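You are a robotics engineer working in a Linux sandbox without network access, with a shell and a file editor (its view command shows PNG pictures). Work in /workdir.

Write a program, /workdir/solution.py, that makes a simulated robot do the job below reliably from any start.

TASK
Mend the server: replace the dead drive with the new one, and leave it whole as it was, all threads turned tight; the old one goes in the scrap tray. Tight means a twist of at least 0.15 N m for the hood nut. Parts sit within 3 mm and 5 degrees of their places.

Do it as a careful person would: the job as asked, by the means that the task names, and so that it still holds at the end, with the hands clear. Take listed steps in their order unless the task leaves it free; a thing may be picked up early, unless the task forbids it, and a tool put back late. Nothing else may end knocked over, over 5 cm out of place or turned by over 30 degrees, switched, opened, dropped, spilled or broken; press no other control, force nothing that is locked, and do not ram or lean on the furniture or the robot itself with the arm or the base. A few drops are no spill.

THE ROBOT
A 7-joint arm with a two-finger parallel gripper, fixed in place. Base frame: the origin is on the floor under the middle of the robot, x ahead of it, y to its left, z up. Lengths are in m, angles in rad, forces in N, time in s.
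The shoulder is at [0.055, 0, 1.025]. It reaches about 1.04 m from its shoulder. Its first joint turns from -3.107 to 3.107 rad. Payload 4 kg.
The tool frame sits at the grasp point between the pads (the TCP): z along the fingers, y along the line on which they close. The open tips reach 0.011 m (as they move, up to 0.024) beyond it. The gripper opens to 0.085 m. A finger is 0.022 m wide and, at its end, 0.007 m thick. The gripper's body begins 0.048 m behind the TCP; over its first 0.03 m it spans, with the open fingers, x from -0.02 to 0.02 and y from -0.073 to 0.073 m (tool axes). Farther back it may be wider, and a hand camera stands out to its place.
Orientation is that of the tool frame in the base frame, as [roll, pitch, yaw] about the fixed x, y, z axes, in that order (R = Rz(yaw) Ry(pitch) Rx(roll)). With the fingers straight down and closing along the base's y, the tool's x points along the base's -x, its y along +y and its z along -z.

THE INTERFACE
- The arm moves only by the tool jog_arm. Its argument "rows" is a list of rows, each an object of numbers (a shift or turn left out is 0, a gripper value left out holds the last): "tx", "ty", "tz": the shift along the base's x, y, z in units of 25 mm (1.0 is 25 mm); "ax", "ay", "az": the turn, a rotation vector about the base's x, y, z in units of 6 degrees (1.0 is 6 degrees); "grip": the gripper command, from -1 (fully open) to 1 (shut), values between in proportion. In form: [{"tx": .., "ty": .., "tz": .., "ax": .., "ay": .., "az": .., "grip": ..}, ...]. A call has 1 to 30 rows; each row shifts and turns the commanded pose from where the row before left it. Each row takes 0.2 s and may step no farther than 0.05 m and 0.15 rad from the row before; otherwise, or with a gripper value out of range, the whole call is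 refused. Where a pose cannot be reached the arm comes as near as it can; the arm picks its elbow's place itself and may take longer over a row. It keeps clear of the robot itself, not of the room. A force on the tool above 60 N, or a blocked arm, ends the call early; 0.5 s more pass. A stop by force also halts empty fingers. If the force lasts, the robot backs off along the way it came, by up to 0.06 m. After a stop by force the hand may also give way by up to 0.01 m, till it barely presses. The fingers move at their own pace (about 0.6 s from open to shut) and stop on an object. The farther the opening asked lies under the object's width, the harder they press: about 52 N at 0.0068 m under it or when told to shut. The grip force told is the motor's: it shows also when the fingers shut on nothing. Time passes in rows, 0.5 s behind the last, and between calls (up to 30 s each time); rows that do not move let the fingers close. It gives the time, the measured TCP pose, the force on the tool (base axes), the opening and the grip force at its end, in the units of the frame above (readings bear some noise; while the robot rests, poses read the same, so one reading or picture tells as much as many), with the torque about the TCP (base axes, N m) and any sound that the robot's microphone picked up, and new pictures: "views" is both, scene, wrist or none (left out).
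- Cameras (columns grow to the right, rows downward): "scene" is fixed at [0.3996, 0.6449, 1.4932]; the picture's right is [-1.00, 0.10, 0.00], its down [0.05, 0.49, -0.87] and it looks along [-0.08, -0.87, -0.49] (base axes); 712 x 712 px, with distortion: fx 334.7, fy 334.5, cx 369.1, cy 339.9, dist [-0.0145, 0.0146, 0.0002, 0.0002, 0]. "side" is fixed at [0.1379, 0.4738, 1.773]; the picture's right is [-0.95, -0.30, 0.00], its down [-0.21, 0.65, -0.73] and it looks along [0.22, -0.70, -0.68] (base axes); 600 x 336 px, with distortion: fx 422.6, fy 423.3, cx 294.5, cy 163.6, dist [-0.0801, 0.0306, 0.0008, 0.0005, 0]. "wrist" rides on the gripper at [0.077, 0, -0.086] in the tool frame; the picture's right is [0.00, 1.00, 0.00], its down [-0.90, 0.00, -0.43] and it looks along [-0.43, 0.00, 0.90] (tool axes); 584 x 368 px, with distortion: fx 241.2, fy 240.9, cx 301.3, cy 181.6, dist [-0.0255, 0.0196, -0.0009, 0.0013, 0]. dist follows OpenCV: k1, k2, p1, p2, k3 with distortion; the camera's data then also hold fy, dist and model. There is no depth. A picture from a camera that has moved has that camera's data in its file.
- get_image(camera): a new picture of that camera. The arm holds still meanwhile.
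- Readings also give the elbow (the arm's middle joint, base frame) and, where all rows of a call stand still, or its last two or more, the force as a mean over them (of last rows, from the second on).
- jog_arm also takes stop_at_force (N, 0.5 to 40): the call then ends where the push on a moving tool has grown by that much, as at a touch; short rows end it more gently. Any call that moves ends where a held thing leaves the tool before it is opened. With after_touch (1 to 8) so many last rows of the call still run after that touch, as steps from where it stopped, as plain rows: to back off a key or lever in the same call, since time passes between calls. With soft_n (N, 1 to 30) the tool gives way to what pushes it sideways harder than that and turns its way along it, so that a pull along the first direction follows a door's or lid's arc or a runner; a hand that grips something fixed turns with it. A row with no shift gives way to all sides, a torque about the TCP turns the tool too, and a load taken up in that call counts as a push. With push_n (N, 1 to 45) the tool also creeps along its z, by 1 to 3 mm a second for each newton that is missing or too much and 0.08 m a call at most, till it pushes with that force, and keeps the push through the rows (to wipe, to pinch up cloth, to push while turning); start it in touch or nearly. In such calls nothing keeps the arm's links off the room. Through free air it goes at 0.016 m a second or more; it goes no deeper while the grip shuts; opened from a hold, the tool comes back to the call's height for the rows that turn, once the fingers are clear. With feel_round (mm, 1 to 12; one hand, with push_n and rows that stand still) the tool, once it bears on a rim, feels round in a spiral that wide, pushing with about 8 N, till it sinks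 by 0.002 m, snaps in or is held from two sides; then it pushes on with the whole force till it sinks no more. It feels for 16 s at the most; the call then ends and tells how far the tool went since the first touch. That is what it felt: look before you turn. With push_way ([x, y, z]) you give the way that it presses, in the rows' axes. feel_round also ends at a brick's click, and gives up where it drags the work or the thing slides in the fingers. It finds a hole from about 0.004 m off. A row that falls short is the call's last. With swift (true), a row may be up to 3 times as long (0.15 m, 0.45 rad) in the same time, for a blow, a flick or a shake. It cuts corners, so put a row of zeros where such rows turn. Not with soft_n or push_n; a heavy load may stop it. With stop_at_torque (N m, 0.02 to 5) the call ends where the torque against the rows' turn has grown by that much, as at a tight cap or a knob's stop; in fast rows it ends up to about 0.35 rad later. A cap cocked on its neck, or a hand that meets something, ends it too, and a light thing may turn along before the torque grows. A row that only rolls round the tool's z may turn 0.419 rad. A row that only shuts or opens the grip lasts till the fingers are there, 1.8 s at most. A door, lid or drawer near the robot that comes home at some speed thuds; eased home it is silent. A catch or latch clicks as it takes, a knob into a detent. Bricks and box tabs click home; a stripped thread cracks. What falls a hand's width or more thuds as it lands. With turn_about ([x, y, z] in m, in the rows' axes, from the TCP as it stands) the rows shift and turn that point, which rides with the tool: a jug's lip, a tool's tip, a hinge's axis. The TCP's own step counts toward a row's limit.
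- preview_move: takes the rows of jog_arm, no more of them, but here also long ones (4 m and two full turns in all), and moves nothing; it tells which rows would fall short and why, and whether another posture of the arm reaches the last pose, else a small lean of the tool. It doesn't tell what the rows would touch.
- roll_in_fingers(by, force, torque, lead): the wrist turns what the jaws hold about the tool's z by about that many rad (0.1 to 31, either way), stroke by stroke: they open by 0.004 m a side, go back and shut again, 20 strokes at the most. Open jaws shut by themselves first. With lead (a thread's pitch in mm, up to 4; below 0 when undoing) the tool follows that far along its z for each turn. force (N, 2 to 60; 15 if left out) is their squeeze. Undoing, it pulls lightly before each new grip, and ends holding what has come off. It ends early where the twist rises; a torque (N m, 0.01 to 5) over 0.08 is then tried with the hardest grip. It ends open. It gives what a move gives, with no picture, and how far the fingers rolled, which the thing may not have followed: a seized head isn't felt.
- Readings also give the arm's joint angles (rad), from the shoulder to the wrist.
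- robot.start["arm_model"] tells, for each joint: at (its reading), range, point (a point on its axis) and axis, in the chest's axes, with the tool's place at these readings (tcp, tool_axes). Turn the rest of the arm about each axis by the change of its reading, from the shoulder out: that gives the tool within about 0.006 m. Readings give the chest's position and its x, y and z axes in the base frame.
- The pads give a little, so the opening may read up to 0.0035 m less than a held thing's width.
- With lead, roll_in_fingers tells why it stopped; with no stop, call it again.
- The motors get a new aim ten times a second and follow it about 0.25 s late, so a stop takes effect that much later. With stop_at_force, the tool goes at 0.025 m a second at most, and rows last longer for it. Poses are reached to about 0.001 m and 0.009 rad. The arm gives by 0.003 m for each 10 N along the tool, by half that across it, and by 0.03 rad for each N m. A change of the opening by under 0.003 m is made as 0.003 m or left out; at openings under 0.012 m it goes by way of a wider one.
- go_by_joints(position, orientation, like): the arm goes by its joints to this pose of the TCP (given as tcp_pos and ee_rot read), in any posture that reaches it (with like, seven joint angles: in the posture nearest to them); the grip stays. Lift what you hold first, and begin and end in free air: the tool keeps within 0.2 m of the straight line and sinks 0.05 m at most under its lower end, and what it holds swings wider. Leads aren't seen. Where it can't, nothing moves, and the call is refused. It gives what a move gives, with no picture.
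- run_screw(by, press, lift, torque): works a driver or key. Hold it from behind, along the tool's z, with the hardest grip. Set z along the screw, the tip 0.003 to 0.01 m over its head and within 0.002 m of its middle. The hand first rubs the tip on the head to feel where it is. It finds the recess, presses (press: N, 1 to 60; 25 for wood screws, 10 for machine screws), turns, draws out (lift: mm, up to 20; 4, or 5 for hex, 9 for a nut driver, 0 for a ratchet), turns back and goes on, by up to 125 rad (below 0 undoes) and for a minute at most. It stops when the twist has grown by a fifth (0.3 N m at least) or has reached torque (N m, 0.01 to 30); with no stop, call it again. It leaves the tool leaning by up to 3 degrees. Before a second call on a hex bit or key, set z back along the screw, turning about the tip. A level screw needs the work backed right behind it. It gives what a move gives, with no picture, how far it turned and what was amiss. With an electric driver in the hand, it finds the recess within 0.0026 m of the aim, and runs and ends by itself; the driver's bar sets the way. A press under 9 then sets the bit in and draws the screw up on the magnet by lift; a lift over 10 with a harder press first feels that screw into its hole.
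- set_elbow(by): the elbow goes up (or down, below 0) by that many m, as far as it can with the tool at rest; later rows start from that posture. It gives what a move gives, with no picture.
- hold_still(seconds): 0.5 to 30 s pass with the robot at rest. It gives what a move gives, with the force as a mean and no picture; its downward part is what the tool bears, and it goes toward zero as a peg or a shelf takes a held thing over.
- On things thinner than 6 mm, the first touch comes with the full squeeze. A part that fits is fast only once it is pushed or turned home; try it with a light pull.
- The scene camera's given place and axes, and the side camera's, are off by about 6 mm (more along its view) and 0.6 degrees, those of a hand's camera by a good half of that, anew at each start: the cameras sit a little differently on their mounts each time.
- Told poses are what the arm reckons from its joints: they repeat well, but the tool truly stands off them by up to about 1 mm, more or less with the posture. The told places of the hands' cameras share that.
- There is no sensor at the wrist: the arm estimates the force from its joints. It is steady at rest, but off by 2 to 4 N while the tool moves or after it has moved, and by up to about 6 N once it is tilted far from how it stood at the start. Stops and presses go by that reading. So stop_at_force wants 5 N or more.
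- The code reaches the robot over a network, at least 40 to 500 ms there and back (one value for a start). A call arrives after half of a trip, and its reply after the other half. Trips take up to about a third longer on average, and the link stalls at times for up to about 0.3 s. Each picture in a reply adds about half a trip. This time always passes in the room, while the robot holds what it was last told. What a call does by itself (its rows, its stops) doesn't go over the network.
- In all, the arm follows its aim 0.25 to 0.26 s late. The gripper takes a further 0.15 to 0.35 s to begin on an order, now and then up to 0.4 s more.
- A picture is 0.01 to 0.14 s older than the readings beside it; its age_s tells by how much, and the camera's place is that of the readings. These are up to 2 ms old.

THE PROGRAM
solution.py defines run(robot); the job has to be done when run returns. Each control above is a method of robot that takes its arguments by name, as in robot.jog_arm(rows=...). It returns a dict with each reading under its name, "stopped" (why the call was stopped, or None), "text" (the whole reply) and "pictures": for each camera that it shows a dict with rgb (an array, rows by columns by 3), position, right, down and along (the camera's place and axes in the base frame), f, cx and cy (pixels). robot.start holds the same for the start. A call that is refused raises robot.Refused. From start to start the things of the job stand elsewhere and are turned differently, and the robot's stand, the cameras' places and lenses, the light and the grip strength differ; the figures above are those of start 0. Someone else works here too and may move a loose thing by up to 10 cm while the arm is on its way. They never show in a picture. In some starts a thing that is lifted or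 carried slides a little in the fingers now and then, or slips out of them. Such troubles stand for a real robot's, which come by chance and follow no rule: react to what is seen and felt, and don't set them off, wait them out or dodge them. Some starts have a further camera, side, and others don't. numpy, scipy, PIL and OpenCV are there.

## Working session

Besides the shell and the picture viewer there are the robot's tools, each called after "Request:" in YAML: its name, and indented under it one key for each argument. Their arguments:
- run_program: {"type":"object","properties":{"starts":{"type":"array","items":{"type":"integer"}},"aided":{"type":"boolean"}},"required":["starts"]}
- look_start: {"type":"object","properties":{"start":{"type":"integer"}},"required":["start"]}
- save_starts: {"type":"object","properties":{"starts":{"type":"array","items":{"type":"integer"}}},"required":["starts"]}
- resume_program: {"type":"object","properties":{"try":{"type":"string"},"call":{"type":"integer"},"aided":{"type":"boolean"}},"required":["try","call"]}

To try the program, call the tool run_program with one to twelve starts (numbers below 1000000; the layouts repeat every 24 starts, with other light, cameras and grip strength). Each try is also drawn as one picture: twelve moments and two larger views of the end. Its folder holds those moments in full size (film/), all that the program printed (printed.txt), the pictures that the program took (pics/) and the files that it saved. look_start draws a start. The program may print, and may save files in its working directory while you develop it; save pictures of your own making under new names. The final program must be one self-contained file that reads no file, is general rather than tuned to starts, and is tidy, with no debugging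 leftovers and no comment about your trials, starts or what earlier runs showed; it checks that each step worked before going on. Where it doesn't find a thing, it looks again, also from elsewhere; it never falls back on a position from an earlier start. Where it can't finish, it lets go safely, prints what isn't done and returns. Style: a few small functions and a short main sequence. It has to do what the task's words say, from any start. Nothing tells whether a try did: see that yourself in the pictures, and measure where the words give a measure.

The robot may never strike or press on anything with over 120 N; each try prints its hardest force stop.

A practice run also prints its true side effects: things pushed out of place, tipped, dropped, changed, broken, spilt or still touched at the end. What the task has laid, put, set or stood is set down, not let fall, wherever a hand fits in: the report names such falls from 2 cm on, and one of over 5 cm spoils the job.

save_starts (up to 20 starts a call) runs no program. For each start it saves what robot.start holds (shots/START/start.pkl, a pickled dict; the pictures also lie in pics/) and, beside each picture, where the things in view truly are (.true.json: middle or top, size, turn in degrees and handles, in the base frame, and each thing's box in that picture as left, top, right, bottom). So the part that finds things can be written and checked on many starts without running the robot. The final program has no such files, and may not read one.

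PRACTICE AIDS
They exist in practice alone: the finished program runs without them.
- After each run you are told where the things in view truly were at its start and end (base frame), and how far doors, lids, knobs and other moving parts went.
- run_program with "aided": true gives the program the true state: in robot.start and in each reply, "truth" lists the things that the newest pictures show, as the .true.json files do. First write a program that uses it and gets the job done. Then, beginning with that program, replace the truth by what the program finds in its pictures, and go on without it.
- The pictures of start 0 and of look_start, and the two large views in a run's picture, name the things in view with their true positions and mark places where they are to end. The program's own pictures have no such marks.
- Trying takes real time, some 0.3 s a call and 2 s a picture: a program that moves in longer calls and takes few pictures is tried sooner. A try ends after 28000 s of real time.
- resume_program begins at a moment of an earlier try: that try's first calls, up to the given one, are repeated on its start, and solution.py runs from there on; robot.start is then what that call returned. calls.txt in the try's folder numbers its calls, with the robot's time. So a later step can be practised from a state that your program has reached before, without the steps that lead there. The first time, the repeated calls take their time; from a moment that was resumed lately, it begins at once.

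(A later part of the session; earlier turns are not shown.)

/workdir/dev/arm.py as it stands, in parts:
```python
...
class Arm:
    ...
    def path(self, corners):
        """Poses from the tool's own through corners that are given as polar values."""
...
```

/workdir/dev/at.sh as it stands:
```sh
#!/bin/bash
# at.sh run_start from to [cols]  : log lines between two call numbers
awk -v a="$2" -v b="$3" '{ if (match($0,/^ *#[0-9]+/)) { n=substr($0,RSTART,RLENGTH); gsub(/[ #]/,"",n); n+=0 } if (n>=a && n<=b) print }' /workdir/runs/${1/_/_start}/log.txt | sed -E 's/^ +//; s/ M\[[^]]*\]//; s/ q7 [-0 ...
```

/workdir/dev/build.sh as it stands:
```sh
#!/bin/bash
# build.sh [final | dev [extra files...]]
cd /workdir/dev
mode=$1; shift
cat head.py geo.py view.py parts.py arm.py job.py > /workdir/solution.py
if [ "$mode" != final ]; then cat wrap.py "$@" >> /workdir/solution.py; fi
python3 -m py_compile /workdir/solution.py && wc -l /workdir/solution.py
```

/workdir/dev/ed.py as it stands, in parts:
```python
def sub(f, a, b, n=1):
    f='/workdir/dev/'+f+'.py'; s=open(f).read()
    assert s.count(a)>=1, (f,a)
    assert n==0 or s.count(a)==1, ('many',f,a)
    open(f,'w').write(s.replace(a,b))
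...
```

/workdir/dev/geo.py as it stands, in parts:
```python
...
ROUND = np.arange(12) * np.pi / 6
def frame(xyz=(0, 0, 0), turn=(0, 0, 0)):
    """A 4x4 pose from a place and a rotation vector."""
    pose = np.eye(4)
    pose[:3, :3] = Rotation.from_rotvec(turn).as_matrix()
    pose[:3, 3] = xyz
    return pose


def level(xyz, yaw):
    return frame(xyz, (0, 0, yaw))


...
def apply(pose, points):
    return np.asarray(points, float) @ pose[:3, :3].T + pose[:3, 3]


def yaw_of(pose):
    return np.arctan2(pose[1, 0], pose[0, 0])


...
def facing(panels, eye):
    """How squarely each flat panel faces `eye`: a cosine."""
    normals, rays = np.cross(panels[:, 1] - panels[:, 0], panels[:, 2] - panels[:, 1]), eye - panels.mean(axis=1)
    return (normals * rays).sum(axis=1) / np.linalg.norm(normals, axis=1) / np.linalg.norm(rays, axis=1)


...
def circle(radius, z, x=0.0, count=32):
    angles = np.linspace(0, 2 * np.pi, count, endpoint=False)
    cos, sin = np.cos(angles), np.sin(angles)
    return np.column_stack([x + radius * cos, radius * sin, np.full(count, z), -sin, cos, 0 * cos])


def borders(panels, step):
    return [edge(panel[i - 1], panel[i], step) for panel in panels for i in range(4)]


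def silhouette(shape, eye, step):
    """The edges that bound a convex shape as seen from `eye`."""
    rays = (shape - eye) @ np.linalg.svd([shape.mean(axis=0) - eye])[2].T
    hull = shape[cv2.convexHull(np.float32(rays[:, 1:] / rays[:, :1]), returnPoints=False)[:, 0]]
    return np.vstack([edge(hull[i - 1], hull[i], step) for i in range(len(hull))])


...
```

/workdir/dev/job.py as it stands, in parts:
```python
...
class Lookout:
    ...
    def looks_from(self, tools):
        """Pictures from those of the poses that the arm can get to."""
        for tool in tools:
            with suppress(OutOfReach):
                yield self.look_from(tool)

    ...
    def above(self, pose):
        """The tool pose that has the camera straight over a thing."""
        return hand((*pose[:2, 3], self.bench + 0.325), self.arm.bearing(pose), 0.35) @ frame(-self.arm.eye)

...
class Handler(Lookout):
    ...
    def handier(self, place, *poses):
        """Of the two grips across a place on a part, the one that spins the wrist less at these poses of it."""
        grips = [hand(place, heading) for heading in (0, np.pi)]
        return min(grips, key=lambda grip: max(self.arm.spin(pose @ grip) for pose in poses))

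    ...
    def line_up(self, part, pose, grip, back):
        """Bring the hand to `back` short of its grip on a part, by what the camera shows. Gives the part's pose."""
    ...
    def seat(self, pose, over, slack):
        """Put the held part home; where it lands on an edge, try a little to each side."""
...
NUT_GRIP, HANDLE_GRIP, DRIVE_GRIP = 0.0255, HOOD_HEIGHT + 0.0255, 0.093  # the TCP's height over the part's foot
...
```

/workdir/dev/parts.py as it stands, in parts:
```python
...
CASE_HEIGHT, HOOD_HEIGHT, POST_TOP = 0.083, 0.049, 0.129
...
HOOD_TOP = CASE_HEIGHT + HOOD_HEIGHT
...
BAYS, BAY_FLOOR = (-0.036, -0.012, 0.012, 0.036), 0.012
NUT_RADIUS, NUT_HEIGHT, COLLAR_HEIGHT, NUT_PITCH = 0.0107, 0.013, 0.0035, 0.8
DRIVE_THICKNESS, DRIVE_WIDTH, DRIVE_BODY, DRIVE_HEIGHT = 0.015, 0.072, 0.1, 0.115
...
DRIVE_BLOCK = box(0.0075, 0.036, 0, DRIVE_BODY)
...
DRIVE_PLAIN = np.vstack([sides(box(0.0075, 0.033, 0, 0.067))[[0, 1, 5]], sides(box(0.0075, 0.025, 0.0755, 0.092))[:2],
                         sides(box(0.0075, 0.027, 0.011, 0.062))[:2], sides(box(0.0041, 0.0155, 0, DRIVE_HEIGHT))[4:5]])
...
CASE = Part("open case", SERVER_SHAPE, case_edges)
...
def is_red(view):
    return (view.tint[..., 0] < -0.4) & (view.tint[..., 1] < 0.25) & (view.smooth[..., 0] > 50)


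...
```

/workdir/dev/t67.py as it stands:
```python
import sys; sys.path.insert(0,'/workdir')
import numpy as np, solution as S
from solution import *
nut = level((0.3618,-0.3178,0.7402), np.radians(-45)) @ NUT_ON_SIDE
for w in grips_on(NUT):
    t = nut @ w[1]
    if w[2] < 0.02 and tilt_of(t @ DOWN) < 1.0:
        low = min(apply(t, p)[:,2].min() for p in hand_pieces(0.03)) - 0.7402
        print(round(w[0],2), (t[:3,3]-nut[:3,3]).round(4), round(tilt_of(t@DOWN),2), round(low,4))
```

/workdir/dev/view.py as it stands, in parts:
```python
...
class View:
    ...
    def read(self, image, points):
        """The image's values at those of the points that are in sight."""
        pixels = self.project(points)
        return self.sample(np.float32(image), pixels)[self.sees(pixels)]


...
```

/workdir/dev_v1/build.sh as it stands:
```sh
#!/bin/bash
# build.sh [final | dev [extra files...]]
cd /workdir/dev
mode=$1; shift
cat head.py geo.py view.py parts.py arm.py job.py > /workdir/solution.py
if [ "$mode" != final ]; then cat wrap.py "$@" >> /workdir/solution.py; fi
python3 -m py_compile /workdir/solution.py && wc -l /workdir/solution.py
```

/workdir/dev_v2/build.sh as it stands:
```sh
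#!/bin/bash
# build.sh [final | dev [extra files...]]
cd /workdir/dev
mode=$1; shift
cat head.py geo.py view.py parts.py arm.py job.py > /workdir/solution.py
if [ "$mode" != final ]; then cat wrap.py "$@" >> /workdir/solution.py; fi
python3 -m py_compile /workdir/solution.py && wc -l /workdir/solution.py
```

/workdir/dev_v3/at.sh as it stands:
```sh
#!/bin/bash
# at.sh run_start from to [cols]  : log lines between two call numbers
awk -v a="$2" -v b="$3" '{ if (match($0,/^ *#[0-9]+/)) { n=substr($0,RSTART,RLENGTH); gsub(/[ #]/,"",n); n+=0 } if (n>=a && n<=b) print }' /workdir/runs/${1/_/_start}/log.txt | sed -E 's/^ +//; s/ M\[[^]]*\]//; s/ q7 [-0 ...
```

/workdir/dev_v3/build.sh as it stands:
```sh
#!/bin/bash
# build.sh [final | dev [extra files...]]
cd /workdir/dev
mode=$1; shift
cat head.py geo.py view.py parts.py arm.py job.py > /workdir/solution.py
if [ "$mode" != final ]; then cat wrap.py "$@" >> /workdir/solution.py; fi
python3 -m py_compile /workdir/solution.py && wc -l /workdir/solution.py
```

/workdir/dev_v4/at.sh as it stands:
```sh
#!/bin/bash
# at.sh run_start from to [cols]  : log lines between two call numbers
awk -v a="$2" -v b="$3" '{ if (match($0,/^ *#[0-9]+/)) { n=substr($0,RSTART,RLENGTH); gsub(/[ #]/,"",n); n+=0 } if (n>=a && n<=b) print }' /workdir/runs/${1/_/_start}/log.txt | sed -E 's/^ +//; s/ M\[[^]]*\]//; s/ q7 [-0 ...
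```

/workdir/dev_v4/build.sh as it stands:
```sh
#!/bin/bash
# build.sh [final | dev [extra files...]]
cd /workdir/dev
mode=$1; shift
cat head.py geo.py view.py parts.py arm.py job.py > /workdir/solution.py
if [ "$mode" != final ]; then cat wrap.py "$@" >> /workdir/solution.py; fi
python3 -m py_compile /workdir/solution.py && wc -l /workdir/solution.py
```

```bash
cd /workdir && dev/build.sh dev x_nut3.py && python3 dev/t67.py | wc -l; grep -n "> find_nut" runs/033_start26/log.txt | head -3; grep -n "^ *#16[01] " runs/033_start26/log.txt | cut -c1-80; sed -n 158,166p runs/033_start26/calls.txt | cut -c1-120
```

```text
1854 /workdir/solution.py
28
180:> find_nut
240:> find_nut
269:> find_nut
237:      #160 t463 jog_arm grip=0.12  p[0.3457, -0.3387, 0.7672] F[2.5, -0.1, 2
239:      #161 t465 jog_arm x7  p[0.3232, -0.3609, 0.8063] F[3.6, 0.8, 0.9] M[-0
158 458.7 s jog_arm
159 462.0 s jog_arm
160 463.1 s jog_arm
161 465.1 s jog_arm
162 465.3 s preview_move
163 471.9 s jog_arm
164 473.3 s jog_arm
165 474.9 s jog_arm
166 474.9 s get_image
```

Request:
run_program:
  starts: [26,28,32,41]
  aided: true

```text
start 26: the program ran to its end; ended at 914 s after 319 calls; force stops 0; side effects: none; picture: runs/034_start26/film.png
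truly, at the start (base frame, m): server case middle [0.459, -0.485, 0.811], turned -136.0 degrees; server hood middle [0.459, -0.485, 0.856], turned -136.0 degrees; new drive middle [0.247, -0.601, 0.801], turned -135.0 degrees; hood nut middle [0.505, -0.44, 0.878], turned -136.0 degrees; hood nut middle [0.414, -0.53, 0.878], turned -136.0 degrees; scrap tray top [0.573, -0.29, 0.744], turned -135.0 degrees; scrap tray middle [0.573, -0.29, 0.757], turned -135.0 degrees
truly, at the end (base frame, m): server case middle [0.459, -0.485, 0.811], turned -135.0 degrees; server hood middle [0.459, -0.485, 0.856], turned -135.0 degrees; new drive middle [0.247, -0.601, 0.801], turned -135.0 degrees; hood nut middle [0.505, -0.44, 0.878], turned 155.0 degrees; hood nut middle [0.414, -0.53, 0.878], turned -135.0 degrees; scrap tray top [0.573, -0.29, 0.744], turned -135.0 degrees; scrap tray middle [0.573, -0.29, 0.757], turned -135.0 degrees; server leaflet middle [0.541, -0.686, 0.873], turned -137.0 degrees; spare drive tray middle [0.247, -0.601, 0.752], turned -135.0 degrees
laid [[-0.713, -0.701, 0.001], [0.425, -0.416, 0.751]]
#253 line_up: the arm can't get to a place
#255 line_up: the arm can't get to a place
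#257 line_up: the arm can't get to a place
done

start 28: the program ran to its end; ended at 962 s after 390 calls; force stops 0; side effects: none; picture: runs/034_start28/film.png
truly, at the start (base frame, m): server case middle [0.2, -0.618, 0.811], turned -168.0 degrees; server hood middle [0.2, -0.618, 0.856], turned -168.0 degrees; new drive middle [-0.05, -0.55, 0.801], turned 180.0 degrees; hood nut middle [0.262, -0.605, 0.878], turned -168.0 degrees; hood nut middle [0.137, -0.632, 0.878], turned -168.0 degrees; scrap tray top [0.4, -0.56, 0.744], turned 180.0 degrees; scrap tray middle [0.4, -0.56, 0.757], turned 180.0 degrees; spare drive tray middle [-0.05, -0.55, 0.752], turned 180.0 degrees
truly, at the end (base frame, m): server case middle [0.2, -0.618, 0.811], turned -168.0 degrees; server hood middle [0.2, -0.618, 0.856], turned -168.0 degrees; new drive middle [-0.05, -0.55, 0.801], turned 180.0 degrees; hood nut middle [0.122, -0.482, 0.751], turned 132.0 degrees; hood nut middle [0.137, -0.632, 0.878], turned -168.0 degrees; scrap tray top [0.4, -0.56, 0.744], turned 180.0 degrees; spare drive tray middle [-0.05, -0.55, 0.752], turned 180.0 degrees; scrap tray middle [0.4, -0.56, 0.757], turned 180.0 degrees; server leaflet middle [0.128, -0.829, 0.873], turned -174.0 degrees
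#184 try_best: the hand has no way there
#250 line_up: the nut is no longer where it was seen
#312 try_best: the hand has no way there
#381 try_best: the hand has no way there
failure

start 32: the program ran to its end; ended at 857 s after 376 calls; force stops 0; side effects: none; picture: runs/034_start32/film.png
truly, at the start (base frame, m): server case middle [0.246, -0.562, 0.811], turned 164.0 degrees; server hood middle [0.246, -0.562, 0.856], turned 164.0 degrees; new drive middle [0.0, -0.5, 0.801], turned 180.0 degrees; hood nut middle [0.307, -0.579, 0.878], turned 164.0 degrees; hood nut middle [0.184, -0.545, 0.878], turned 164.0 degrees; scrap tray top [0.45, -0.51, 0.744], turned 180.0 degrees; scrap tray middle [0.45, -0.51, 0.757], turned 180.0 degrees
truly, at the end (base frame, m): server case middle [0.246, -0.562, 0.811], turned 164.0 degrees; server hood middle [0.246, -0.562, 0.856], turned 164.0 degrees; new drive middle [0.0, -0.5, 0.801], turned 180.0 degrees; hood nut middle [0.181, -0.383, 0.751], turned 106.0 degrees; hood nut middle [0.184, -0.545, 0.878], turned 164.0 degrees; scrap tray top [0.45, -0.51, 0.744], turned 180.0 degrees; spare drive tray middle [0.0, -0.5, 0.752], turned 180.0 degrees; scrap tray middle [0.45, -0.51, 0.757], turned 180.0 degrees
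#184 try_best: the hand has no way there
#248 line_up: the arm can't get to a place
#250 line_up: the arm can't get to a place
#250 try_best: the hand has no way there
#310 try_best: the hand has no way there
#373 line_up: the arm can't get to a place
#375 line_up: the arm can't get to a place
#375 try_best: the hand has no way there
failure

start 41: the program ran to its end; ended at 877 s after 364 calls; force stops 0; side effects: none; picture: runs/034_start41/film.png
truly, at the start (base frame, m): server case middle [0.214, -0.568, 0.811], turned 153.0 degrees; server hood middle [0.214, -0.568, 0.856], turned 153.0 degrees; new drive middle [0.0, -0.5, 0.801], turned 180.0 degrees; hood nut middle [0.271, -0.596, 0.878], turned 153.0 degrees; hood nut middle [0.157, -0.539, 0.878], turned 153.0 degrees; scrap tray top [0.45, -0.51, 0.744], turned 180.0 degrees; spare drive tray middle [0.0, -0.5, 0.752], turned 180.0 degrees
truly, at the end (base frame, m): server case middle [0.214, -0.568, 0.811], turned 154.0 degrees; server hood middle [0.214, -0.568, 0.856], turned 154.0 degrees; new drive middle [0.0, -0.5, 0.801], turned 180.0 degrees; hood nut middle [0.169, -0.376, 0.751], turned 94.0 degrees; hood nut middle [0.157, -0.539, 0.878], turned 154.0 degrees; scrap tray top [0.45, -0.51, 0.744], turned 180.0 degrees; spare drive tray middle [0.0, -0.5, 0.752], turned 180.0 degrees; scrap tray middle [0.45, -0.51, 0.757], turned 180.0 degrees
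#182 try_best: the hand has no way there
#243 line_up: the arm can't get to a place
#245 line_up: the arm can't get to a place
#245 try_best: the hand has no way there
#304 line_up: the nut is no longer where it was seen
#361 line_up: the arm can't get to a place
#363 line_up: the arm can't get to a place
#363 try_best: the hand has no way there
failure
```

```bash
cd /workdir && for s in 28 32 41; do dev/at.sh 034_$s 168 184 170 | grep -v "^#.*x[0-9]\|TRUTH\|get_image" | tail -16; echo; done
```

```text
< find_nut <0.1807,-0.4476,0.7512 y-165.0 t1.571>
> try_best ((9.1416,<-0.0164,-0.0144,0.0065 y-51.4 t1.571>,0.0130),(9.1416,<-0.0171,-0.0123,0.0065 y-60.0 t1.571>,0.0130),(9.1416,<-0.0171,0.0123,0.0065 y-120.0 t1.571>,0
> take nut <0.1807,-0.4476,0.7512 y-165.0 t1.571> <-0.0171,-0.0123,0.0065 y120.0 t1.571> 0.0130
#174 t503 grip=0.32  p[0.1692,-0.4068,0.9573] F[-0.1,-0.8,-2.4] gap 0.0287 gf 0.1 
> line_up nut <0.1807,-0.4476,0.7512 y-165.0 t1.571> <-0.0171,-0.0123,0.0065 y120.0 t1.571> 0.0350
fit (<0.1801,-0.4481,0.7512 y-167.1 t1.571>,0.6562) 
< line_up <0.1801,-0.4481,0.7512 y-167.1 t1.571>
#181 t516 grip=1.00  p[0.1707,-0.4366,0.7685] F[0.4,-2.0,-1.4] gap 0.0133 gf 40.6 
#182 t517 hold_still seconds=0.5 p[0.1707,-0.4366,0.7685] F[0.3,-1.9,-1.4] gap 0.0133 gf 40.2 
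< try_best (9.1416,<-0.0171,-0.0123,0.0065 y120.0 t1.571>,0.0130)
> lift 0.1600
> put_down <0.2303,-0.5446,0.7405 y-167.9 t0.000>
> try_best (<0.2364,-0.5433,0.7512 y-167.9 t1.571>,<0.2364,-0.5433,0.7513 y-77.9 t1.568>,<0.2364,-0.5432,0.7512 y-167.8 t1.568>) _ _
! try_best the hand has no way there
> free_hand
> lift 0.1600

< find_nut <0.2889,-0.3677,0.7507 y-164.5 t1.571>
> try_best ((9.1416,<-0.0164,-0.0144,0.0065 y-51.4 t1.571>,0.0130),(9.1416,<-0.0171,-0.0123,0.0065 y-60.0 t1.571>,0.0130),(9.1416,<-0.0171,0.0123,0.0065 y-120.0 t1.571>,0
> take nut <0.2889,-0.3677,0.7507 y-164.5 t1.571> <-0.0171,-0.0123,0.0065 y120.0 t1.571> 0.0130
#174 t465 grip=0.32  p[0.2662,-0.3317,0.9574] F[-2.0,1.0,-1.0] gap 0.0288 gf 0.0 
> line_up nut <0.2889,-0.3677,0.7507 y-164.5 t1.571> <-0.0171,-0.0123,0.0065 y120.0 t1.571> 0.0350
fit (<0.2880,-0.3686,0.7507 y-164.9 t1.571>,0.6562) 
< line_up <0.2880,-0.3686,0.7507 y-164.9 t1.571>
#181 t478 grip=1.00  p[0.2788,-0.3588,0.7677] F[-0.7,1.1,-2.5] gap 0.0132 gf 36.8 
#182 t479 hold_still seconds=0.5 p[0.2788,-0.3588,0.7677] F[-0.6,0.9,-2.2] gap 0.0132 gf 36.5 
< try_best (9.1416,<-0.0171,-0.0123,0.0065 y120.0 t1.571>,0.0130)
> lift 0.1600
> put_down <0.3006,-0.5095,0.7400 y164.3 t0.000>
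> try_best (<0.3067,-0.5112,0.7507 y164.3 t1.571>,<0.3067,-0.5112,0.7507 y-105.7 t1.570>,<0.3067,-0.5112,0.7507 y-15.7 t1.570>) _ _
! try_best the hand has no way there
> free_hand
> lift 0.1600

fit (<0.2914,-0.3614,0.7512 y-176.2 t1.571>,0.6875) 
< line_up <0.2914,-0.3614,0.7512 y-176.2 t1.571>
#179 t496 grip=1.00  p[0.2846,-0.3499,0.7679] F[-0.2,-2.4,0.0] gap 0.0128 gf 45.9 
#180 t497 hold_still seconds=0.5 p[0.2846,-0.3499,0.7679] F[-0.1,-2.4,0.1] gap 0.0128 gf 45.4 
< try_best (9.1416,<-0.0171,-0.0123,0.0065 y120.0 t1.571>,0.0130)
> lift 0.1600
> put_down <0.2276,-0.4955,0.7405 y153.5 t0.000>
> try_best (<0.2333,-0.4983,0.7512 y153.5 t1.571>,<0.2333,-0.4983,0.7512 y-116.7 t1.565>,<0.2333,-0.4983,0.7512 y-26.8 t1.568>) _ _
! try_best the hand has no way there
> free_hand
> lift 0.1600
> park <0.2915,-0.3610,0.9111 y-174.0 t1.571>
> free_spot <0.2915,-0.3610,0.9111 y153.5 t0.000> [(160,3)] 0.0350
< free_spot <0.2900,-0.3650,0.7405 y153.5 t0.000>
> put_down <0.2900,-0.3650,0.7405 y153.5 t0.000>
> try_best (<0.2956,-0.3678,0.7512 y153.5 t1.571>,<0.2956,-0.3678,0.7512 y-116.7 t1.565>,<0.2956,-0.3679,0.7512 y-26.8 t1.568>) _ _
```

```bash
cd /workdir && for f in head geo view parts arm job; do awk -v f=$f 'length>120{print f":"FNR": "$0}' dev/$f.py; done; cat dev/ed.py
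```

```text
parts:75:     return np.vstack(borders(DRIVE_PLAIN[facing(DRIVE_PLAIN, eye) > 0.25], 0.002) + [silhouette(DRIVE_BLOCK, eye, 0.004)])
parts:96: NUT_HOLDS += [Hold(frame((0, 0, NUT_HEIGHT / 2), (turn, 0, 0)), NUT_SHAPE, NUT_HEIGHT, (0, 0), 4) for turn in ROUND[3::6]]
job:83:         corners = [self.server @ frame((x, y, 0)) for x, y in ((-0.15, -0.1), (-0.13, 0.07), (0.13, 0.07), (0.15, -0.1))]
job:394:         around = [(radius * np.cos(turn), radius * np.sin(turn), 0) for radius in (0.0012, 0.0024) for turn in ROUND[::2]]
job:590:             self.seat(level(apply(self.server, (stud, 0, HOOD_TOP + 0.005)), yaw_of(grip @ self.arm.load)), 0.03, 0.0025)
job:624:         self.server = self.line_up(CASE, self.server, self.handier((0, 0, CASE_HEIGHT + HANDLE_GRIP), self.server), 0.04)
job:645:         shoulders = np.array(list(product((-0.003, 0, 0.003), (-0.031, -0.027, 0.027, 0.031), [BAY_FLOOR + DRIVE_BODY])))
job:646:         shares = [view.read(is_red(view), apply(self.server, shoulders + (x, 0, 0))).sum() / len(shoulders) for x in BAYS]
def sub(f, a, b, n=1):
    f='/workdir/dev/'+f+'.py'; s=open(f).read()
    assert s.count(a)>=1, (f,a)
    assert n==0 or s.count(a)==1, ('many',f,a)
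    open(f,'w').write(s.replace(a,b))
def between(f, a, b, new):
    f='/workdir/dev/'+f+'.py'; s=open(f).read()
    i=s.index(a); j=s.index(b,i+1) if b else len(s)
    open(f,'w').write(s[:i]+new+s[j:])
```

```bash
cd /workdir && cat > /tmp/e.py <<'EOF'
import sys; sys.path.insert(0,'/workdir/dev')
from ed import *
sub('parts','''    return np.vstack(borders(DRIVE_PLAIN[facing(DRIVE_PLAIN, eye) > 0.25], 0.002) + [silhouette(DRIVE_BLOCK, eye, 0.004)])''',
'''    shown = DRIVE_PLAIN[facing(DRIVE_PLAIN, eye) > 0.25]
    return np.vstack(borders(shown, 0.002) + [silhouette(DRIVE_BLOCK, eye, 0.004)])''')
sub('parts','''NUT_SHAPE, NUT_HEIGHT, (0, 0), 4) for turn in ROUND[3::6]]''','''NUT_SHAPE, NUT_HEIGHT, (0, 0), 4)
              for turn in ROUND[3::6]]''')
sub('job','''        corners = [self.server @ frame((x, y, 0)) for x, y in ((-0.15, -0.1), (-0.13, 0.07), (0.13, 0.07), (0.15, -0.1))]
        yield from self.looks_from(map(self.above, corners))''',
'''        corners = (-0.15, -0.1, 0), (-0.13, 0.07, 0), (0.13, 0.07, 0), (0.15, -0.1, 0)
        yield from self.looks_from(self.above(self.server @ frame(corner)) for corner in corners)''')
sub('job','''        around = [(radius * np.cos(turn), radius * np.sin(turn), 0) for radius in (0.0012, 0.0024) for turn in ROUND[::2]]
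        for count, offset in enumerate([(0, 0, 0)] * 2 + around):''',
'''        around = np.vstack([circle(radius, 0, count=6)[:, :3] for radius in (0.0012, 0.0024)])
        for count, offset in enumerate([(0, 0, 0), (0, 0, 0), *around]):''')
sub('job','''            self.seat(level(apply(self.server, (stud, 0, HOOD_TOP + 0.005)), yaw_of(grip @ self.arm.load)), 0.03, 0.0025)
''','''            thread = apply(self.server, (stud, 0, HOOD_TOP + 0.005))
            self.seat(level(thread, yaw_of(grip @ self.arm.load)), 0.03, 0.0025)
''')
sub('job','''        self.server = self.line_up(CASE, self.server, self.handier((0, 0, CASE_HEIGHT + HANDLE_GRIP), self.server), 0.04)
''','''        over_case = self.handier((0, 0, CASE_HEIGHT + HANDLE_GRIP), self.server)
        self.server = self.line_up(CASE, self.server, over_case, 0.04)
''')
sub('job','''        shoulders = np.array(list(product((-0.003, 0, 0.003), (-0.031, -0.027, 0.027, 0.031), [BAY_FLOOR + DRIVE_BODY])))
        shares = [view.read(is_red(view), apply(self.server, shoulders + (x, 0, 0))).sum() / len(shoulders) for x in BAYS]
''','''        spots = np.array(list(product((-0.003, 0, 0.003), (-0.031, -0.027, 0.027, 0.031), [BAY_FLOOR + DRIVE_BODY])))
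        shares = [view.read(is_red(view), apply(self.server, spots + (x, 0, 0))).sum() / len(spots) for x in BAYS]
''')
EOF
python3 /tmp/e.py && dev/build.sh final && python3 dev/lint.py
```

```text
1633 /workdir/solution.py
undefined set()
unused set()
attr? set()
long [] 1634
```

Request:
run_program:
  starts: [73,74,75,76,77,78,79,80,81,82,83,84]

```text
start 73: the program ran to its end; ended at 1709 s after 648 calls; force stops 0; side effects: none; picture: runs/035_start73/film.png
truly, at the start (base frame, m): server case middle [0.39, -0.606, 0.811], turned -127.0 degrees; server hood middle [0.39, -0.606, 0.856], turned -127.0 degrees; new drive middle [0.212, -0.707, 0.801], turned -135.0 degrees; hood nut middle [0.429, -0.555, 0.878], turned -127.0 degrees; hood nut middle [0.351, -0.657, 0.878], turned -127.0 degrees; scrap tray top [0.537, -0.396, 0.744], turned -135.0 degrees; spare drive tray middle [0.212, -0.707, 0.752], turned -135.0 degrees
truly, at the end (base frame, m): server case middle [0.392, -0.606, 0.811], turned -127.0 degrees; server hood middle [0.391, -0.607, 0.856], turned -128.0 degrees; new drive middle [0.384, -0.616, 0.81], turned -127.0 degrees; hood nut middle [0.353, -0.657, 0.878], turned 27.0 degrees; hood nut middle [0.43, -0.555, 0.878], turned -122.0 degrees; dead drive middle [0.531, -0.388, 0.751], turned 132.0 degrees; scrap tray top [0.537, -0.396, 0.744], turned -135.0 degrees; server leaflet middle [0.528, -0.792, 0.873], turned -129.0 degrees; spare drive tray middle [0.211, -0.706, 0.752], turned -135.0 degrees; scrap tray middle [0.537, -0.396, 0.757], turned -135.0 degrees
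The server is mended.

start 74: the program ran to its end; ended at 1582 s after 591 calls; force stops 0; side effects: none; picture: runs/035_start74/film.png
truly, at the start (base frame, m): server case middle [0.459, -0.485, 0.811], turned -136.0 degrees; server hood middle [0.459, -0.485, 0.856], turned -136.0 degrees; new drive middle [0.247, -0.601, 0.801], turned -135.0 degrees; hood nut middle [0.505, -0.44, 0.878], turned -136.0 degrees; hood nut middle [0.414, -0.53, 0.878], turned -136.0 degrees; scrap tray top [0.573, -0.29, 0.744], turned -135.0 degrees; scrap tray middle [0.573, -0.29, 0.757], turned -135.0 degrees; spare drive tray middle [0.247, -0.601, 0.752], turned -135.0 degrees
truly, at the end (base frame, m): server case middle [0.459, -0.485, 0.811], turned -136.0 degrees; server hood middle [0.461, -0.486, 0.856], turned -136.0 degrees; new drive middle [0.451, -0.494, 0.81], turned -136.0 degrees; hood nut middle [0.505, -0.441, 0.878], turned -177.0 degrees; hood nut middle [0.414, -0.53, 0.878], turned 92.0 degrees; dead drive middle [0.568, -0.284, 0.751], turned 135.0 degrees; scrap tray top [0.573, -0.29, 0.744], turned -135.0 degrees; server leaflet middle [0.541, -0.686, 0.873], turned -137.0 degrees; scrap tray middle [0.573, -0.29, 0.757], turned -135.0 degrees; spare drive tray middle [0.247, -0.601, 0.752], turned -135.0 degrees
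The server is mended.

start 75: the program ran to its end; ended at 3504 s after 2149 calls; force stops 0; side effects: none; picture: runs/035_start75/film.png
truly, at the start (base frame, m): server case middle [0.476, -0.543, 0.811], turned -123.0 degrees; server hood middle [0.476, -0.543, 0.856], turned -123.0 degrees; new drive middle [0.318, -0.601, 0.801], turned -135.0 degrees; hood nut middle [0.511, -0.49, 0.878], turned -123.0 degrees; hood nut middle [0.44, -0.596, 0.878], turned -123.0 degrees; scrap tray top [0.643, -0.29, 0.744], turned -135.0 degrees
truly, at the end (base frame, m): server case middle [0.437, -0.515, 0.811], turned -124.0 degrees; server hood middle [0.438, -0.515, 0.856], turned -124.0 degrees; new drive middle [0.431, -0.525, 0.81], turned -124.0 degrees; hood nut middle [0.109, -0.124, 0.057], turned 122.0 degrees; hood nut middle [0.473, -0.461, 0.878], turned 103.0 degrees; dead drive middle [0.638, -0.281, 0.751], turned 128.0 degrees; scrap tray top [0.643, -0.29, 0.744], turned -135.0 degrees; scrap tray middle [0.643, -0.29, 0.757], turned -135.0 degrees; server leaflet middle [0.704, -0.638, 0.873], turned -121.0 degrees; spare drive tray middle [0.319, -0.601, 0.752], turned -135.0 degrees
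Could not screw the second nut tight: no loose nut is to be seen. Not done: screw the second nut tight, put the server back in its place.

start 76: the program ran to its end; ended at 1767 s after 818 calls; force stops 0; side effects: none; picture: runs/035_start76/film.png
truly, at the start (base frame, m): server case middle [0.2, -0.618, 0.811], turned -168.0 degrees; server hood middle [0.2, -0.618, 0.856], turned -168.0 degrees; new drive middle [-0.05, -0.55, 0.801], turned 180.0 degrees; hood nut middle [0.262, -0.605, 0.878], turned -168.0 degrees; hood nut middle [0.137, -0.632, 0.878], turned -168.0 degrees; scrap tray top [0.4, -0.56, 0.744], turned 180.0 degrees
truly, at the end (base frame, m): server case middle [0.2, -0.619, 0.811], turned -168.0 degrees; server hood middle [0.199, -0.619, 0.856], turned -169.0 degrees; new drive middle [0.188, -0.621, 0.81], turned -168.0 degrees; hood nut middle [0.263, -0.605, 0.878], turned 67.0 degrees; hood nut middle [0.08, -0.53, 0.746], turned 81.0 degrees; dead drive middle [0.4, -0.55, 0.751], turned -91.0 degrees; scrap tray top [0.4, -0.56, 0.744], turned 180.0 degrees; spare drive tray middle [-0.05, -0.55, 0.752], turned 180.0 degrees; server leaflet middle [0.128, -0.829, 0.873], turned -174.0 degrees; scrap tray middle [0.4, -0.56, 0.757], turned 180.0 degrees
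Could not screw the second nut tight: the server is no longer where it was seen. Not done: screw the second nut tight, put the server back in its place.

start 77: the program ran to its end; ended at 2053 s after 883 calls; force stops 0; side effects: array spare tray tipped; picture: runs/035_start77/film.png
truly, at the start (base frame, m): server case middle [0.405, -0.596, 0.811], turned -124.0 degrees; server hood middle [0.405, -0.596, 0.856], turned -124.0 degrees; new drive middle [0.212, -0.707, 0.801], turned -135.0 degrees; hood nut middle [0.441, -0.543, 0.878], turned -124.0 degrees; hood nut middle [0.37, -0.649, 0.878], turned -124.0 degrees; scrap tray top [0.537, -0.396, 0.744], turned -135.0 degrees
truly, at the end (base frame, m): server case middle [0.406, -0.593, 0.811], turned -124.0 degrees; server hood middle [0.407, -0.594, 0.856], turned -124.0 degrees; new drive middle [0.399, -0.603, 0.81], turned -124.0 degrees; hood nut middle [0.442, -0.54, 0.878], turned -152.0 degrees; hood nut middle [0.37, -0.646, 0.878], turned 1.0 degrees; dead drive middle [0.531, -0.391, 0.751], turned 136.0 degrees; scrap tray top [0.537, -0.396, 0.744], turned -135.0 degrees; spare drive tray middle [0.256, -0.573, 0.785], turned -35.0 degrees; server leaflet middle [0.61, -0.729, 0.873], turned -141.0 degrees; scrap tray middle [0.537, -0.396, 0.757], turned -135.0 degrees
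The server is mended.

start 78: the program ran to its end; ended at 2724 s after 847 calls; force stops 0; side effects: none; picture: runs/035_start78/film.png
truly, at the start (base frame, m): server case middle [0.328, -0.495, 0.811], turned -135.0 degrees; server hood middle [0.328, -0.495, 0.856], turned -135.0 degrees; new drive middle [0.194, -0.658, 0.801], turned -135.0 degrees; hood nut middle [0.373, -0.45, 0.878], turned -135.0 degrees; hood nut middle [0.283, -0.541, 0.878], turned -135.0 degrees; scrap tray top [0.518, -0.345, 0.744], turned -135.0 degrees; spare drive tray middle [0.194, -0.658, 0.752], turned -135.0 degrees; scrap tray middle [0.518, -0.345, 0.757], turned -135.0 degrees
truly, at the end (base frame, m): server case middle [0.328, -0.495, 0.811], turned -135.0 degrees; server hood middle [0.327, -0.496, 0.856], turned -136.0 degrees; new drive middle [0.319, -0.504, 0.81], turned -135.0 degrees; hood nut middle [0.282, -0.54, 0.878], turned 69.0 degrees; hood nut middle [0.373, -0.45, 0.878], turned -136.0 degrees; dead drive middle [0.514, -0.339, 0.751], turned 129.0 degrees; scrap tray top [0.518, -0.345, 0.744], turned -135.0 degrees; spare drive tray middle [0.195, -0.659, 0.752], turned -135.0 degrees; scrap tray middle [0.518, -0.345, 0.757], turned -135.0 degrees; server leaflet middle [0.564, -0.682, 0.873], turned -150.0 degrees
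The server is mended.

start 79: the program ran to its end; ended at 1918 s after 643 calls; force stops 0; side effects: none; picture: runs/035_start79/film.png
truly, at the start (base frame, m): server case middle [0.406, -0.604, 0.811], turned -124.0 degrees; server hood middle [0.406, -0.604, 0.856], turned -124.0 degrees; new drive middle [0.212, -0.707, 0.801], turned -135.0 degrees; hood nut middle [0.442, -0.551, 0.878], turned -124.0 degrees; hood nut middle [0.37, -0.658, 0.878], turned -124.0 degrees; scrap tray top [0.537, -0.396, 0.744], turned -135.0 degrees
truly, at the end (base frame, m): server case middle [0.405, -0.605, 0.811], turned -124.0 degrees; server hood middle [0.404, -0.604, 0.856], turned -124.0 degrees; new drive middle [0.398, -0.615, 0.81], turned -124.0 degrees; hood nut middle [0.369, -0.658, 0.878], turned -161.0 degrees; hood nut middle [0.441, -0.552, 0.878], turned 143.0 degrees; dead drive middle [0.532, -0.388, 0.751], turned 130.0 degrees; scrap tray top [0.537, -0.396, 0.744], turned -135.0 degrees; spare drive tray middle [0.212, -0.706, 0.752], turned -135.0 degrees; scrap tray middle [0.537, -0.396, 0.757], turned -135.0 degrees; server leaflet middle [0.544, -0.82, 0.873], turned -129.0 degrees
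The server is mended.

start 80: the program ran to its end; ended at 1588 s after 535 calls; force stops 0; side effects: none; picture: runs/035_start80/film.png
truly, at the start (base frame, m): server case middle [0.246, -0.562, 0.811], turned 164.0 degrees; server hood middle [0.246, -0.562, 0.856], turned 164.0 degrees; new drive middle [0.0, -0.5, 0.801], turned 180.0 degrees; hood nut middle [0.307, -0.579, 0.878], turned 164.0 degrees; hood nut middle [0.184, -0.545, 0.878], turned 164.0 degrees; scrap tray top [0.45, -0.51, 0.744], turned 180.0 degrees; scrap tray middle [0.45, -0.51, 0.757], turned 180.0 degrees
truly, at the end (base frame, m): server case middle [0.246, -0.562, 0.811], turned 164.0 degrees; server hood middle [0.246, -0.563, 0.856], turned 164.0 degrees; new drive middle [0.234, -0.559, 0.81], turned 164.0 degrees; hood nut middle [0.308, -0.58, 0.878], turned -50.0 degrees; hood nut middle [0.184, -0.545, 0.878], turned 107.0 degrees; dead drive middle [0.45, -0.499, 0.751], turned -91.0 degrees; scrap tray top [0.45, -0.51, 0.744], turned -180.0 degrees; server leaflet middle [0.226, -0.777, 0.873], turned -176.0 degrees; scrap tray middle [0.45, -0.51, 0.757], turned -180.0 degrees; spare drive tray middle [0.0, -0.5, 0.752], turned -180.0 degrees
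The server is mended.

start 81: the program ran to its end; ended at 1600 s after 545 calls; force stops 0; side effects: none; picture: runs/035_start81/film.png
truly, at the start (base frame, m): server case middle [0.273, -0.537, 0.811], turned -180.0 degrees; server hood middle [0.273, -0.537, 0.856], turned -180.0 degrees; new drive middle [0.05, -0.45, 0.801], turned 180.0 degrees; hood nut middle [0.337, -0.537, 0.878], turned -180.0 degrees; hood nut middle [0.209, -0.537, 0.878], turned -180.0 degrees; scrap tray top [0.5, -0.46, 0.744], turned 180.0 degrees; spare drive tray middle [0.05, -0.45, 0.752], turned 180.0 degrees; scrap tray middle [0.5, -0.46, 0.757], turned 180.0 degrees; server leaflet middle [0.308, -0.731, 0.873], turned 173.0 degrees
truly, at the end (base frame, m): server case middle [0.273, -0.537, 0.811], turned -180.0 degrees; server hood middle [0.272, -0.538, 0.856], turned -179.0 degrees; new drive middle [0.261, -0.537, 0.81], turned -180.0 degrees; hood nut middle [0.337, -0.536, 0.878], turned -99.0 degrees; hood nut middle [0.209, -0.537, 0.878], turned -26.0 degrees; dead drive middle [0.502, -0.451, 0.751], turned -96.0 degrees; scrap tray top [0.5, -0.46, 0.744], turned 180.0 degrees; server leaflet middle [0.308, -0.731, 0.873], turned 173.0 degrees; spare drive tray middle [0.05, -0.45, 0.752], turned 180.0 degrees; scrap tray middle [0.5, -0.46, 0.757], turned 180.0 degrees
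The server is mended.

start 82: the program ran to its end; ended at 1613 s after 549 calls; force stops 0; side effects: none; picture: runs/035_start82/film.png
truly, at the start (base frame, m): server case middle [0.151, -0.58, 0.811], turned 174.0 degrees; server hood middle [0.151, -0.58, 0.856], turned 174.0 degrees; new drive middle [-0.008, -0.504, 0.801], turned -179.0 degrees; hood nut middle [0.215, -0.586, 0.878], turned 174.0 degrees; hood nut middle [0.088, -0.574, 0.878], turned 174.0 degrees; scrap tray top [0.442, -0.51, 0.744], turned -179.0 degrees; spare drive tray middle [-0.008, -0.504, 0.752], turned -179.0 degrees
truly, at the end (base frame, m): server case middle [0.151, -0.58, 0.811], turned 174.0 degrees; server hood middle [0.15, -0.58, 0.856], turned 173.0 degrees; new drive middle [0.139, -0.579, 0.81], turned 174.0 degrees; hood nut middle [0.215, -0.587, 0.878], turned -120.0 degrees; hood nut middle [0.087, -0.574, 0.878], turned 106.0 degrees; dead drive middle [0.444, -0.499, 0.751], turned -95.0 degrees; scrap tray top [0.442, -0.51, 0.744], turned -179.0 degrees; spare drive tray middle [-0.008, -0.505, 0.752], turned -179.0 degrees; server leaflet middle [0.156, -0.784, 0.873], turned 173.0 degrees; scrap tray middle [0.442, -0.51, 0.757], turned -179.0 degrees
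The server is mended.

start 83: the program ran to its end; ended at 1765 s after 609 calls; force stops 0; side effects: none; picture: runs/035_start83/film.png
truly, at the start (base frame, m): server case middle [0.114, -0.592, 0.811], turned 178.0 degrees; server hood middle [0.114, -0.592, 0.856], turned 178.0 degrees; new drive middle [-0.046, -0.554, 0.801], turned -179.0 degrees; hood nut middle [0.178, -0.594, 0.878], turned 178.0 degrees; hood nut middle [0.05, -0.589, 0.878], turned 178.0 degrees; scrap tray top [0.404, -0.559, 0.744], turned -179.0 degrees; scrap tray middle [0.404, -0.559, 0.757], turned -179.0 degrees
truly, at the end (base frame, m): server case middle [0.114, -0.592, 0.811], turned 178.0 degrees; server hood middle [0.113, -0.591, 0.856], turned 178.0 degrees; new drive middle [0.102, -0.591, 0.81], turned 178.0 degrees; hood nut middle [0.178, -0.594, 0.879], turned -145.0 degrees; hood nut middle [0.05, -0.589, 0.879], turned 8.0 degrees; dead drive middle [0.405, -0.55, 0.751], turned -91.0 degrees; scrap tray top [0.404, -0.559, 0.744], turned -179.0 degrees; spare drive tray middle [-0.046, -0.554, 0.752], turned -179.0 degrees; server leaflet middle [0.143, -0.853, 0.873], turned 167.0 degrees; scrap tray middle [0.404, -0.559, 0.757], turned -179.0 degrees
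The server is mended.

start 84: the program ran to its end; ended at 1872 s after 630 calls; force stops 0; side effects: none; picture: runs/035_start84/film.png
truly, at the start (base frame, m): server case middle [0.424, -0.591, 0.811], turned -116.0 degrees; server hood middle [0.424, -0.591, 0.856], turned -116.0 degrees; new drive middle [0.212, -0.707, 0.801], turned -135.0 degrees; hood nut middle [0.452, -0.534, 0.878], turned -116.0 degrees; hood nut middle [0.396, -0.649, 0.878], turned -116.0 degrees; scrap tray top [0.537, -0.396, 0.744], turned -135.0 degrees; scrap tray middle [0.537, -0.396, 0.757], turned -135.0 degrees
truly, at the end (base frame, m): server case middle [0.424, -0.589, 0.811], turned -116.0 degrees; server hood middle [0.422, -0.59, 0.856], turned -116.0 degrees; new drive middle [0.419, -0.6, 0.81], turned -116.0 degrees; hood nut middle [0.396, -0.647, 0.878], turned -5.0 degrees; hood nut middle [0.452, -0.532, 0.878], turned -125.0 degrees; dead drive middle [0.532, -0.387, 0.751], turned 129.0 degrees; scrap tray top [0.537, -0.396, 0.744], turned -135.0 degrees; scrap tray middle [0.537, -0.396, 0.757], turned -135.0 degrees; server leaflet middle [0.637, -0.692, 0.873], turned -140.0 degrees; spare drive tray middle [0.212, -0.706, 0.752], turned -135.0 degrees
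The server is mended.
```

```bash
cd /workdir && mkdir -p dev_v6 && cp dev/{head,geo,view,parts,arm,job}.py dev_v6/ && cp solution.py dev_v6/solution.py && ls runs/035_start75 runs/035_start75/film; ls runs/035_start75/pics | wc -l; head -5 runs/035_start75/calls.txt; grep -v "s jog_arm$\|s preview_move$\|s get_image$" runs/035_start75/calls.txt | head -40
```

```text
runs/035_start75:
calls.txt
film
film.png
pics
printed.txt
solution.py

runs/035_start75/film:
00_0s.png
01_44s.png
02_100s.png
03_146s.png
04_442s.png
05_779s.png
06_1185s.png
07_1696s.png
08_2090s.png
09_2440s.png
10_3002s.png
11_3504s.png
1230
1 0.1 s preview_move
2 6.7 s jog_arm
3 8.2 s jog_arm
4 8.3 s get_image
5 9.7 s preview_move
99 124.5 s hold_still
135 236.9 s roll_in_fingers
137 306.4 s roll_in_fingers
139 375.2 s roll_in_fingers
141 396.6 s roll_in_fingers
143 398.4 s hold_still
180 534.5 s roll_in_fingers
182 594.6 s roll_in_fingers
184 663.5 s roll_in_fingers
186 684.5 s roll_in_fingers
188 686.2 s hold_still
225 761.4 s hold_still
265 821.6 s hold_still
342 932.8 s hold_still
416 1030.8 s hold_still
474 1108.2 s hold_still
504 1175.4 s roll_in_fingers
540 1214.4 s hold_still
567 1263.5 s hold_still
571 1269.2 s hold_still
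613 1320.6 s hold_still
615 1324.8 s hold_still
658 1382.7 s hold_still
706 1493.8 s roll_in_fingers
708 1551.7 s roll_in_fingers
710 1609.7 s roll_in_fingers
712 1624.5 s roll_in_fingers
```

View /workdir/runs/035_start77/film.png

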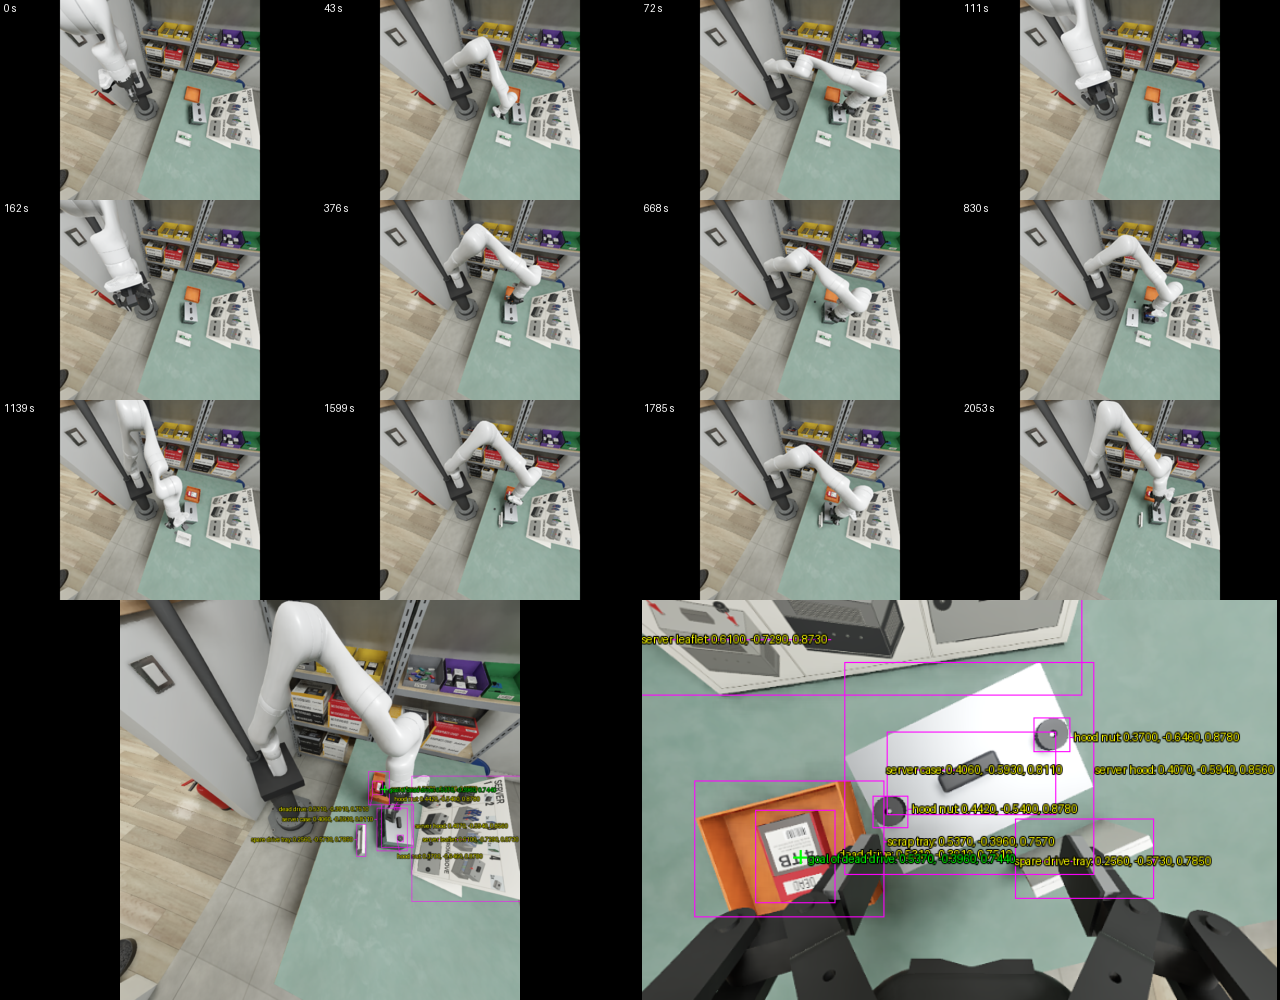

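```bash
cd /workdir && dev/build.sh dev
```

```text
1832 /workdir/solution.py
```

Request:
run_program:
  starts: [75,76,77]
  aided: true

```text
start 75: the program ran to its end; ended at 1645 s after 614 calls; force stops 0; side effects: none; picture: runs/036_start75/film.png
truly, at the start (base frame, m): server case middle [0.476, -0.543, 0.811], turned -123.0 degrees; server hood middle [0.476, -0.543, 0.856], turned -123.0 degrees; new drive middle [0.318, -0.601, 0.801], turned -135.0 degrees; hood nut middle [0.511, -0.49, 0.878], turned -123.0 degrees; hood nut middle [0.44, -0.596, 0.878], turned -123.0 degrees; scrap tray top [0.643, -0.29, 0.744], turned -135.0 degrees
truly, at the end (base frame, m): server case middle [0.476, -0.543, 0.811], turned -122.0 degrees; server hood middle [0.475, -0.544, 0.856], turned -123.0 degrees; new drive middle [0.469, -0.553, 0.81], turned -122.0 degrees; hood nut middle [0.51, -0.489, 0.878], turned 127.0 degrees; hood nut middle [0.442, -0.597, 0.878], turned -158.0 degrees; dead drive middle [0.637, -0.281, 0.751], turned 130.0 degrees; scrap tray top [0.643, -0.29, 0.744], turned -135.0 degrees; spare drive tray middle [0.318, -0.601, 0.752], turned -135.0 degrees; server leaflet middle [0.704, -0.638, 0.873], turned -121.0 degrees; scrap tray middle [0.643, -0.29, 0.757], turned -135.0 degrees
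The server is mended.

start 76: the program ran to its end; ended at 3064 s after 1228 calls; force stops 0; side effects: none; picture: runs/036_start76/film.png
truly, at the start (base frame, m): server case middle [0.2, -0.618, 0.811], turned -168.0 degrees; server hood middle [0.2, -0.618, 0.856], turned -168.0 degrees; new drive middle [-0.05, -0.55, 0.801], turned 180.0 degrees; hood nut middle [0.262, -0.605, 0.878], turned -168.0 degrees; hood nut middle [0.137, -0.632, 0.878], turned -168.0 degrees; scrap tray top [0.4, -0.56, 0.744], turned 180.0 degrees
truly, at the end (base frame, m): server case middle [0.2, -0.619, 0.811], turned -168.0 degrees; server hood middle [0.199, -0.619, 0.856], turned -169.0 degrees; new drive middle [0.188, -0.621, 0.81], turned -168.0 degrees; hood nut middle [0.262, -0.605, 0.878], turned 159.0 degrees; hood nut middle [0.137, -0.632, 0.878], turned 143.0 degrees; dead drive middle [0.4, -0.551, 0.751], turned -90.0 degrees; scrap tray top [0.4, -0.56, 0.744], turned -180.0 degrees; server leaflet middle [0.128, -0.829, 0.873], turned -174.0 degrees; scrap tray middle [0.4, -0.56, 0.757], turned -180.0 degrees; spare drive tray middle [-0.05, -0.55, 0.752], turned 180.0 degrees
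#286 line_up: the open case is no longer where it was seen
#396 seat: the new drive doesn't go home
#427 line_up: the open case is no longer where it was seen
#538 seat: the new drive doesn't go home
#806 line_up: the server is no longer where it was seen
#862 line_up: the server is no longer where it was seen
#917 line_up: the nut slipped out of the fingers
#1044 put_nut_on: the nut doesn't get tight, as if it were upside down
#1123 line_up: the nut is no longer where it was seen
The server is mended.

start 77: the program ran to its end; ended at 1809 s after 715 calls; force stops 0; side effects: none; picture: runs/036_start77/film.png
truly, at the start (base frame, m): server case middle [0.405, -0.596, 0.811], turned -124.0 degrees; server hood middle [0.405, -0.596, 0.856], turned -124.0 degrees; new drive middle [0.212, -0.707, 0.801], turned -135.0 degrees; hood nut middle [0.441, -0.543, 0.878], turned -124.0 degrees; hood nut middle [0.37, -0.649, 0.878], turned -124.0 degrees; scrap tray top [0.537, -0.396, 0.744], turned -135.0 degrees
truly, at the end (base frame, m): server case middle [0.406, -0.596, 0.811], turned -124.0 degrees; server hood middle [0.406, -0.597, 0.856], turned -124.0 degrees; new drive middle [0.399, -0.606, 0.81], turned -124.0 degrees; hood nut middle [0.37, -0.649, 0.878], turned -30.0 degrees; hood nut middle [0.442, -0.543, 0.878], turned -131.0 degrees; dead drive middle [0.529, -0.39, 0.751], turned 139.0 degrees; scrap tray top [0.537, -0.396, 0.744], turned -135.0 degrees; server leaflet middle [0.61, -0.729, 0.873], turned -141.0 degrees; scrap tray middle [0.537, -0.396, 0.757], turned -135.0 degrees; spare drive tray middle [0.212, -0.706, 0.752], turned -135.0 degrees
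#346 lower: nothing was felt under the new drive
#354 lower: nothing was felt under the new drive
#362 lower: nothing was felt under the new drive
#370 lower: nothing was felt under the new drive
The server is mended.
```

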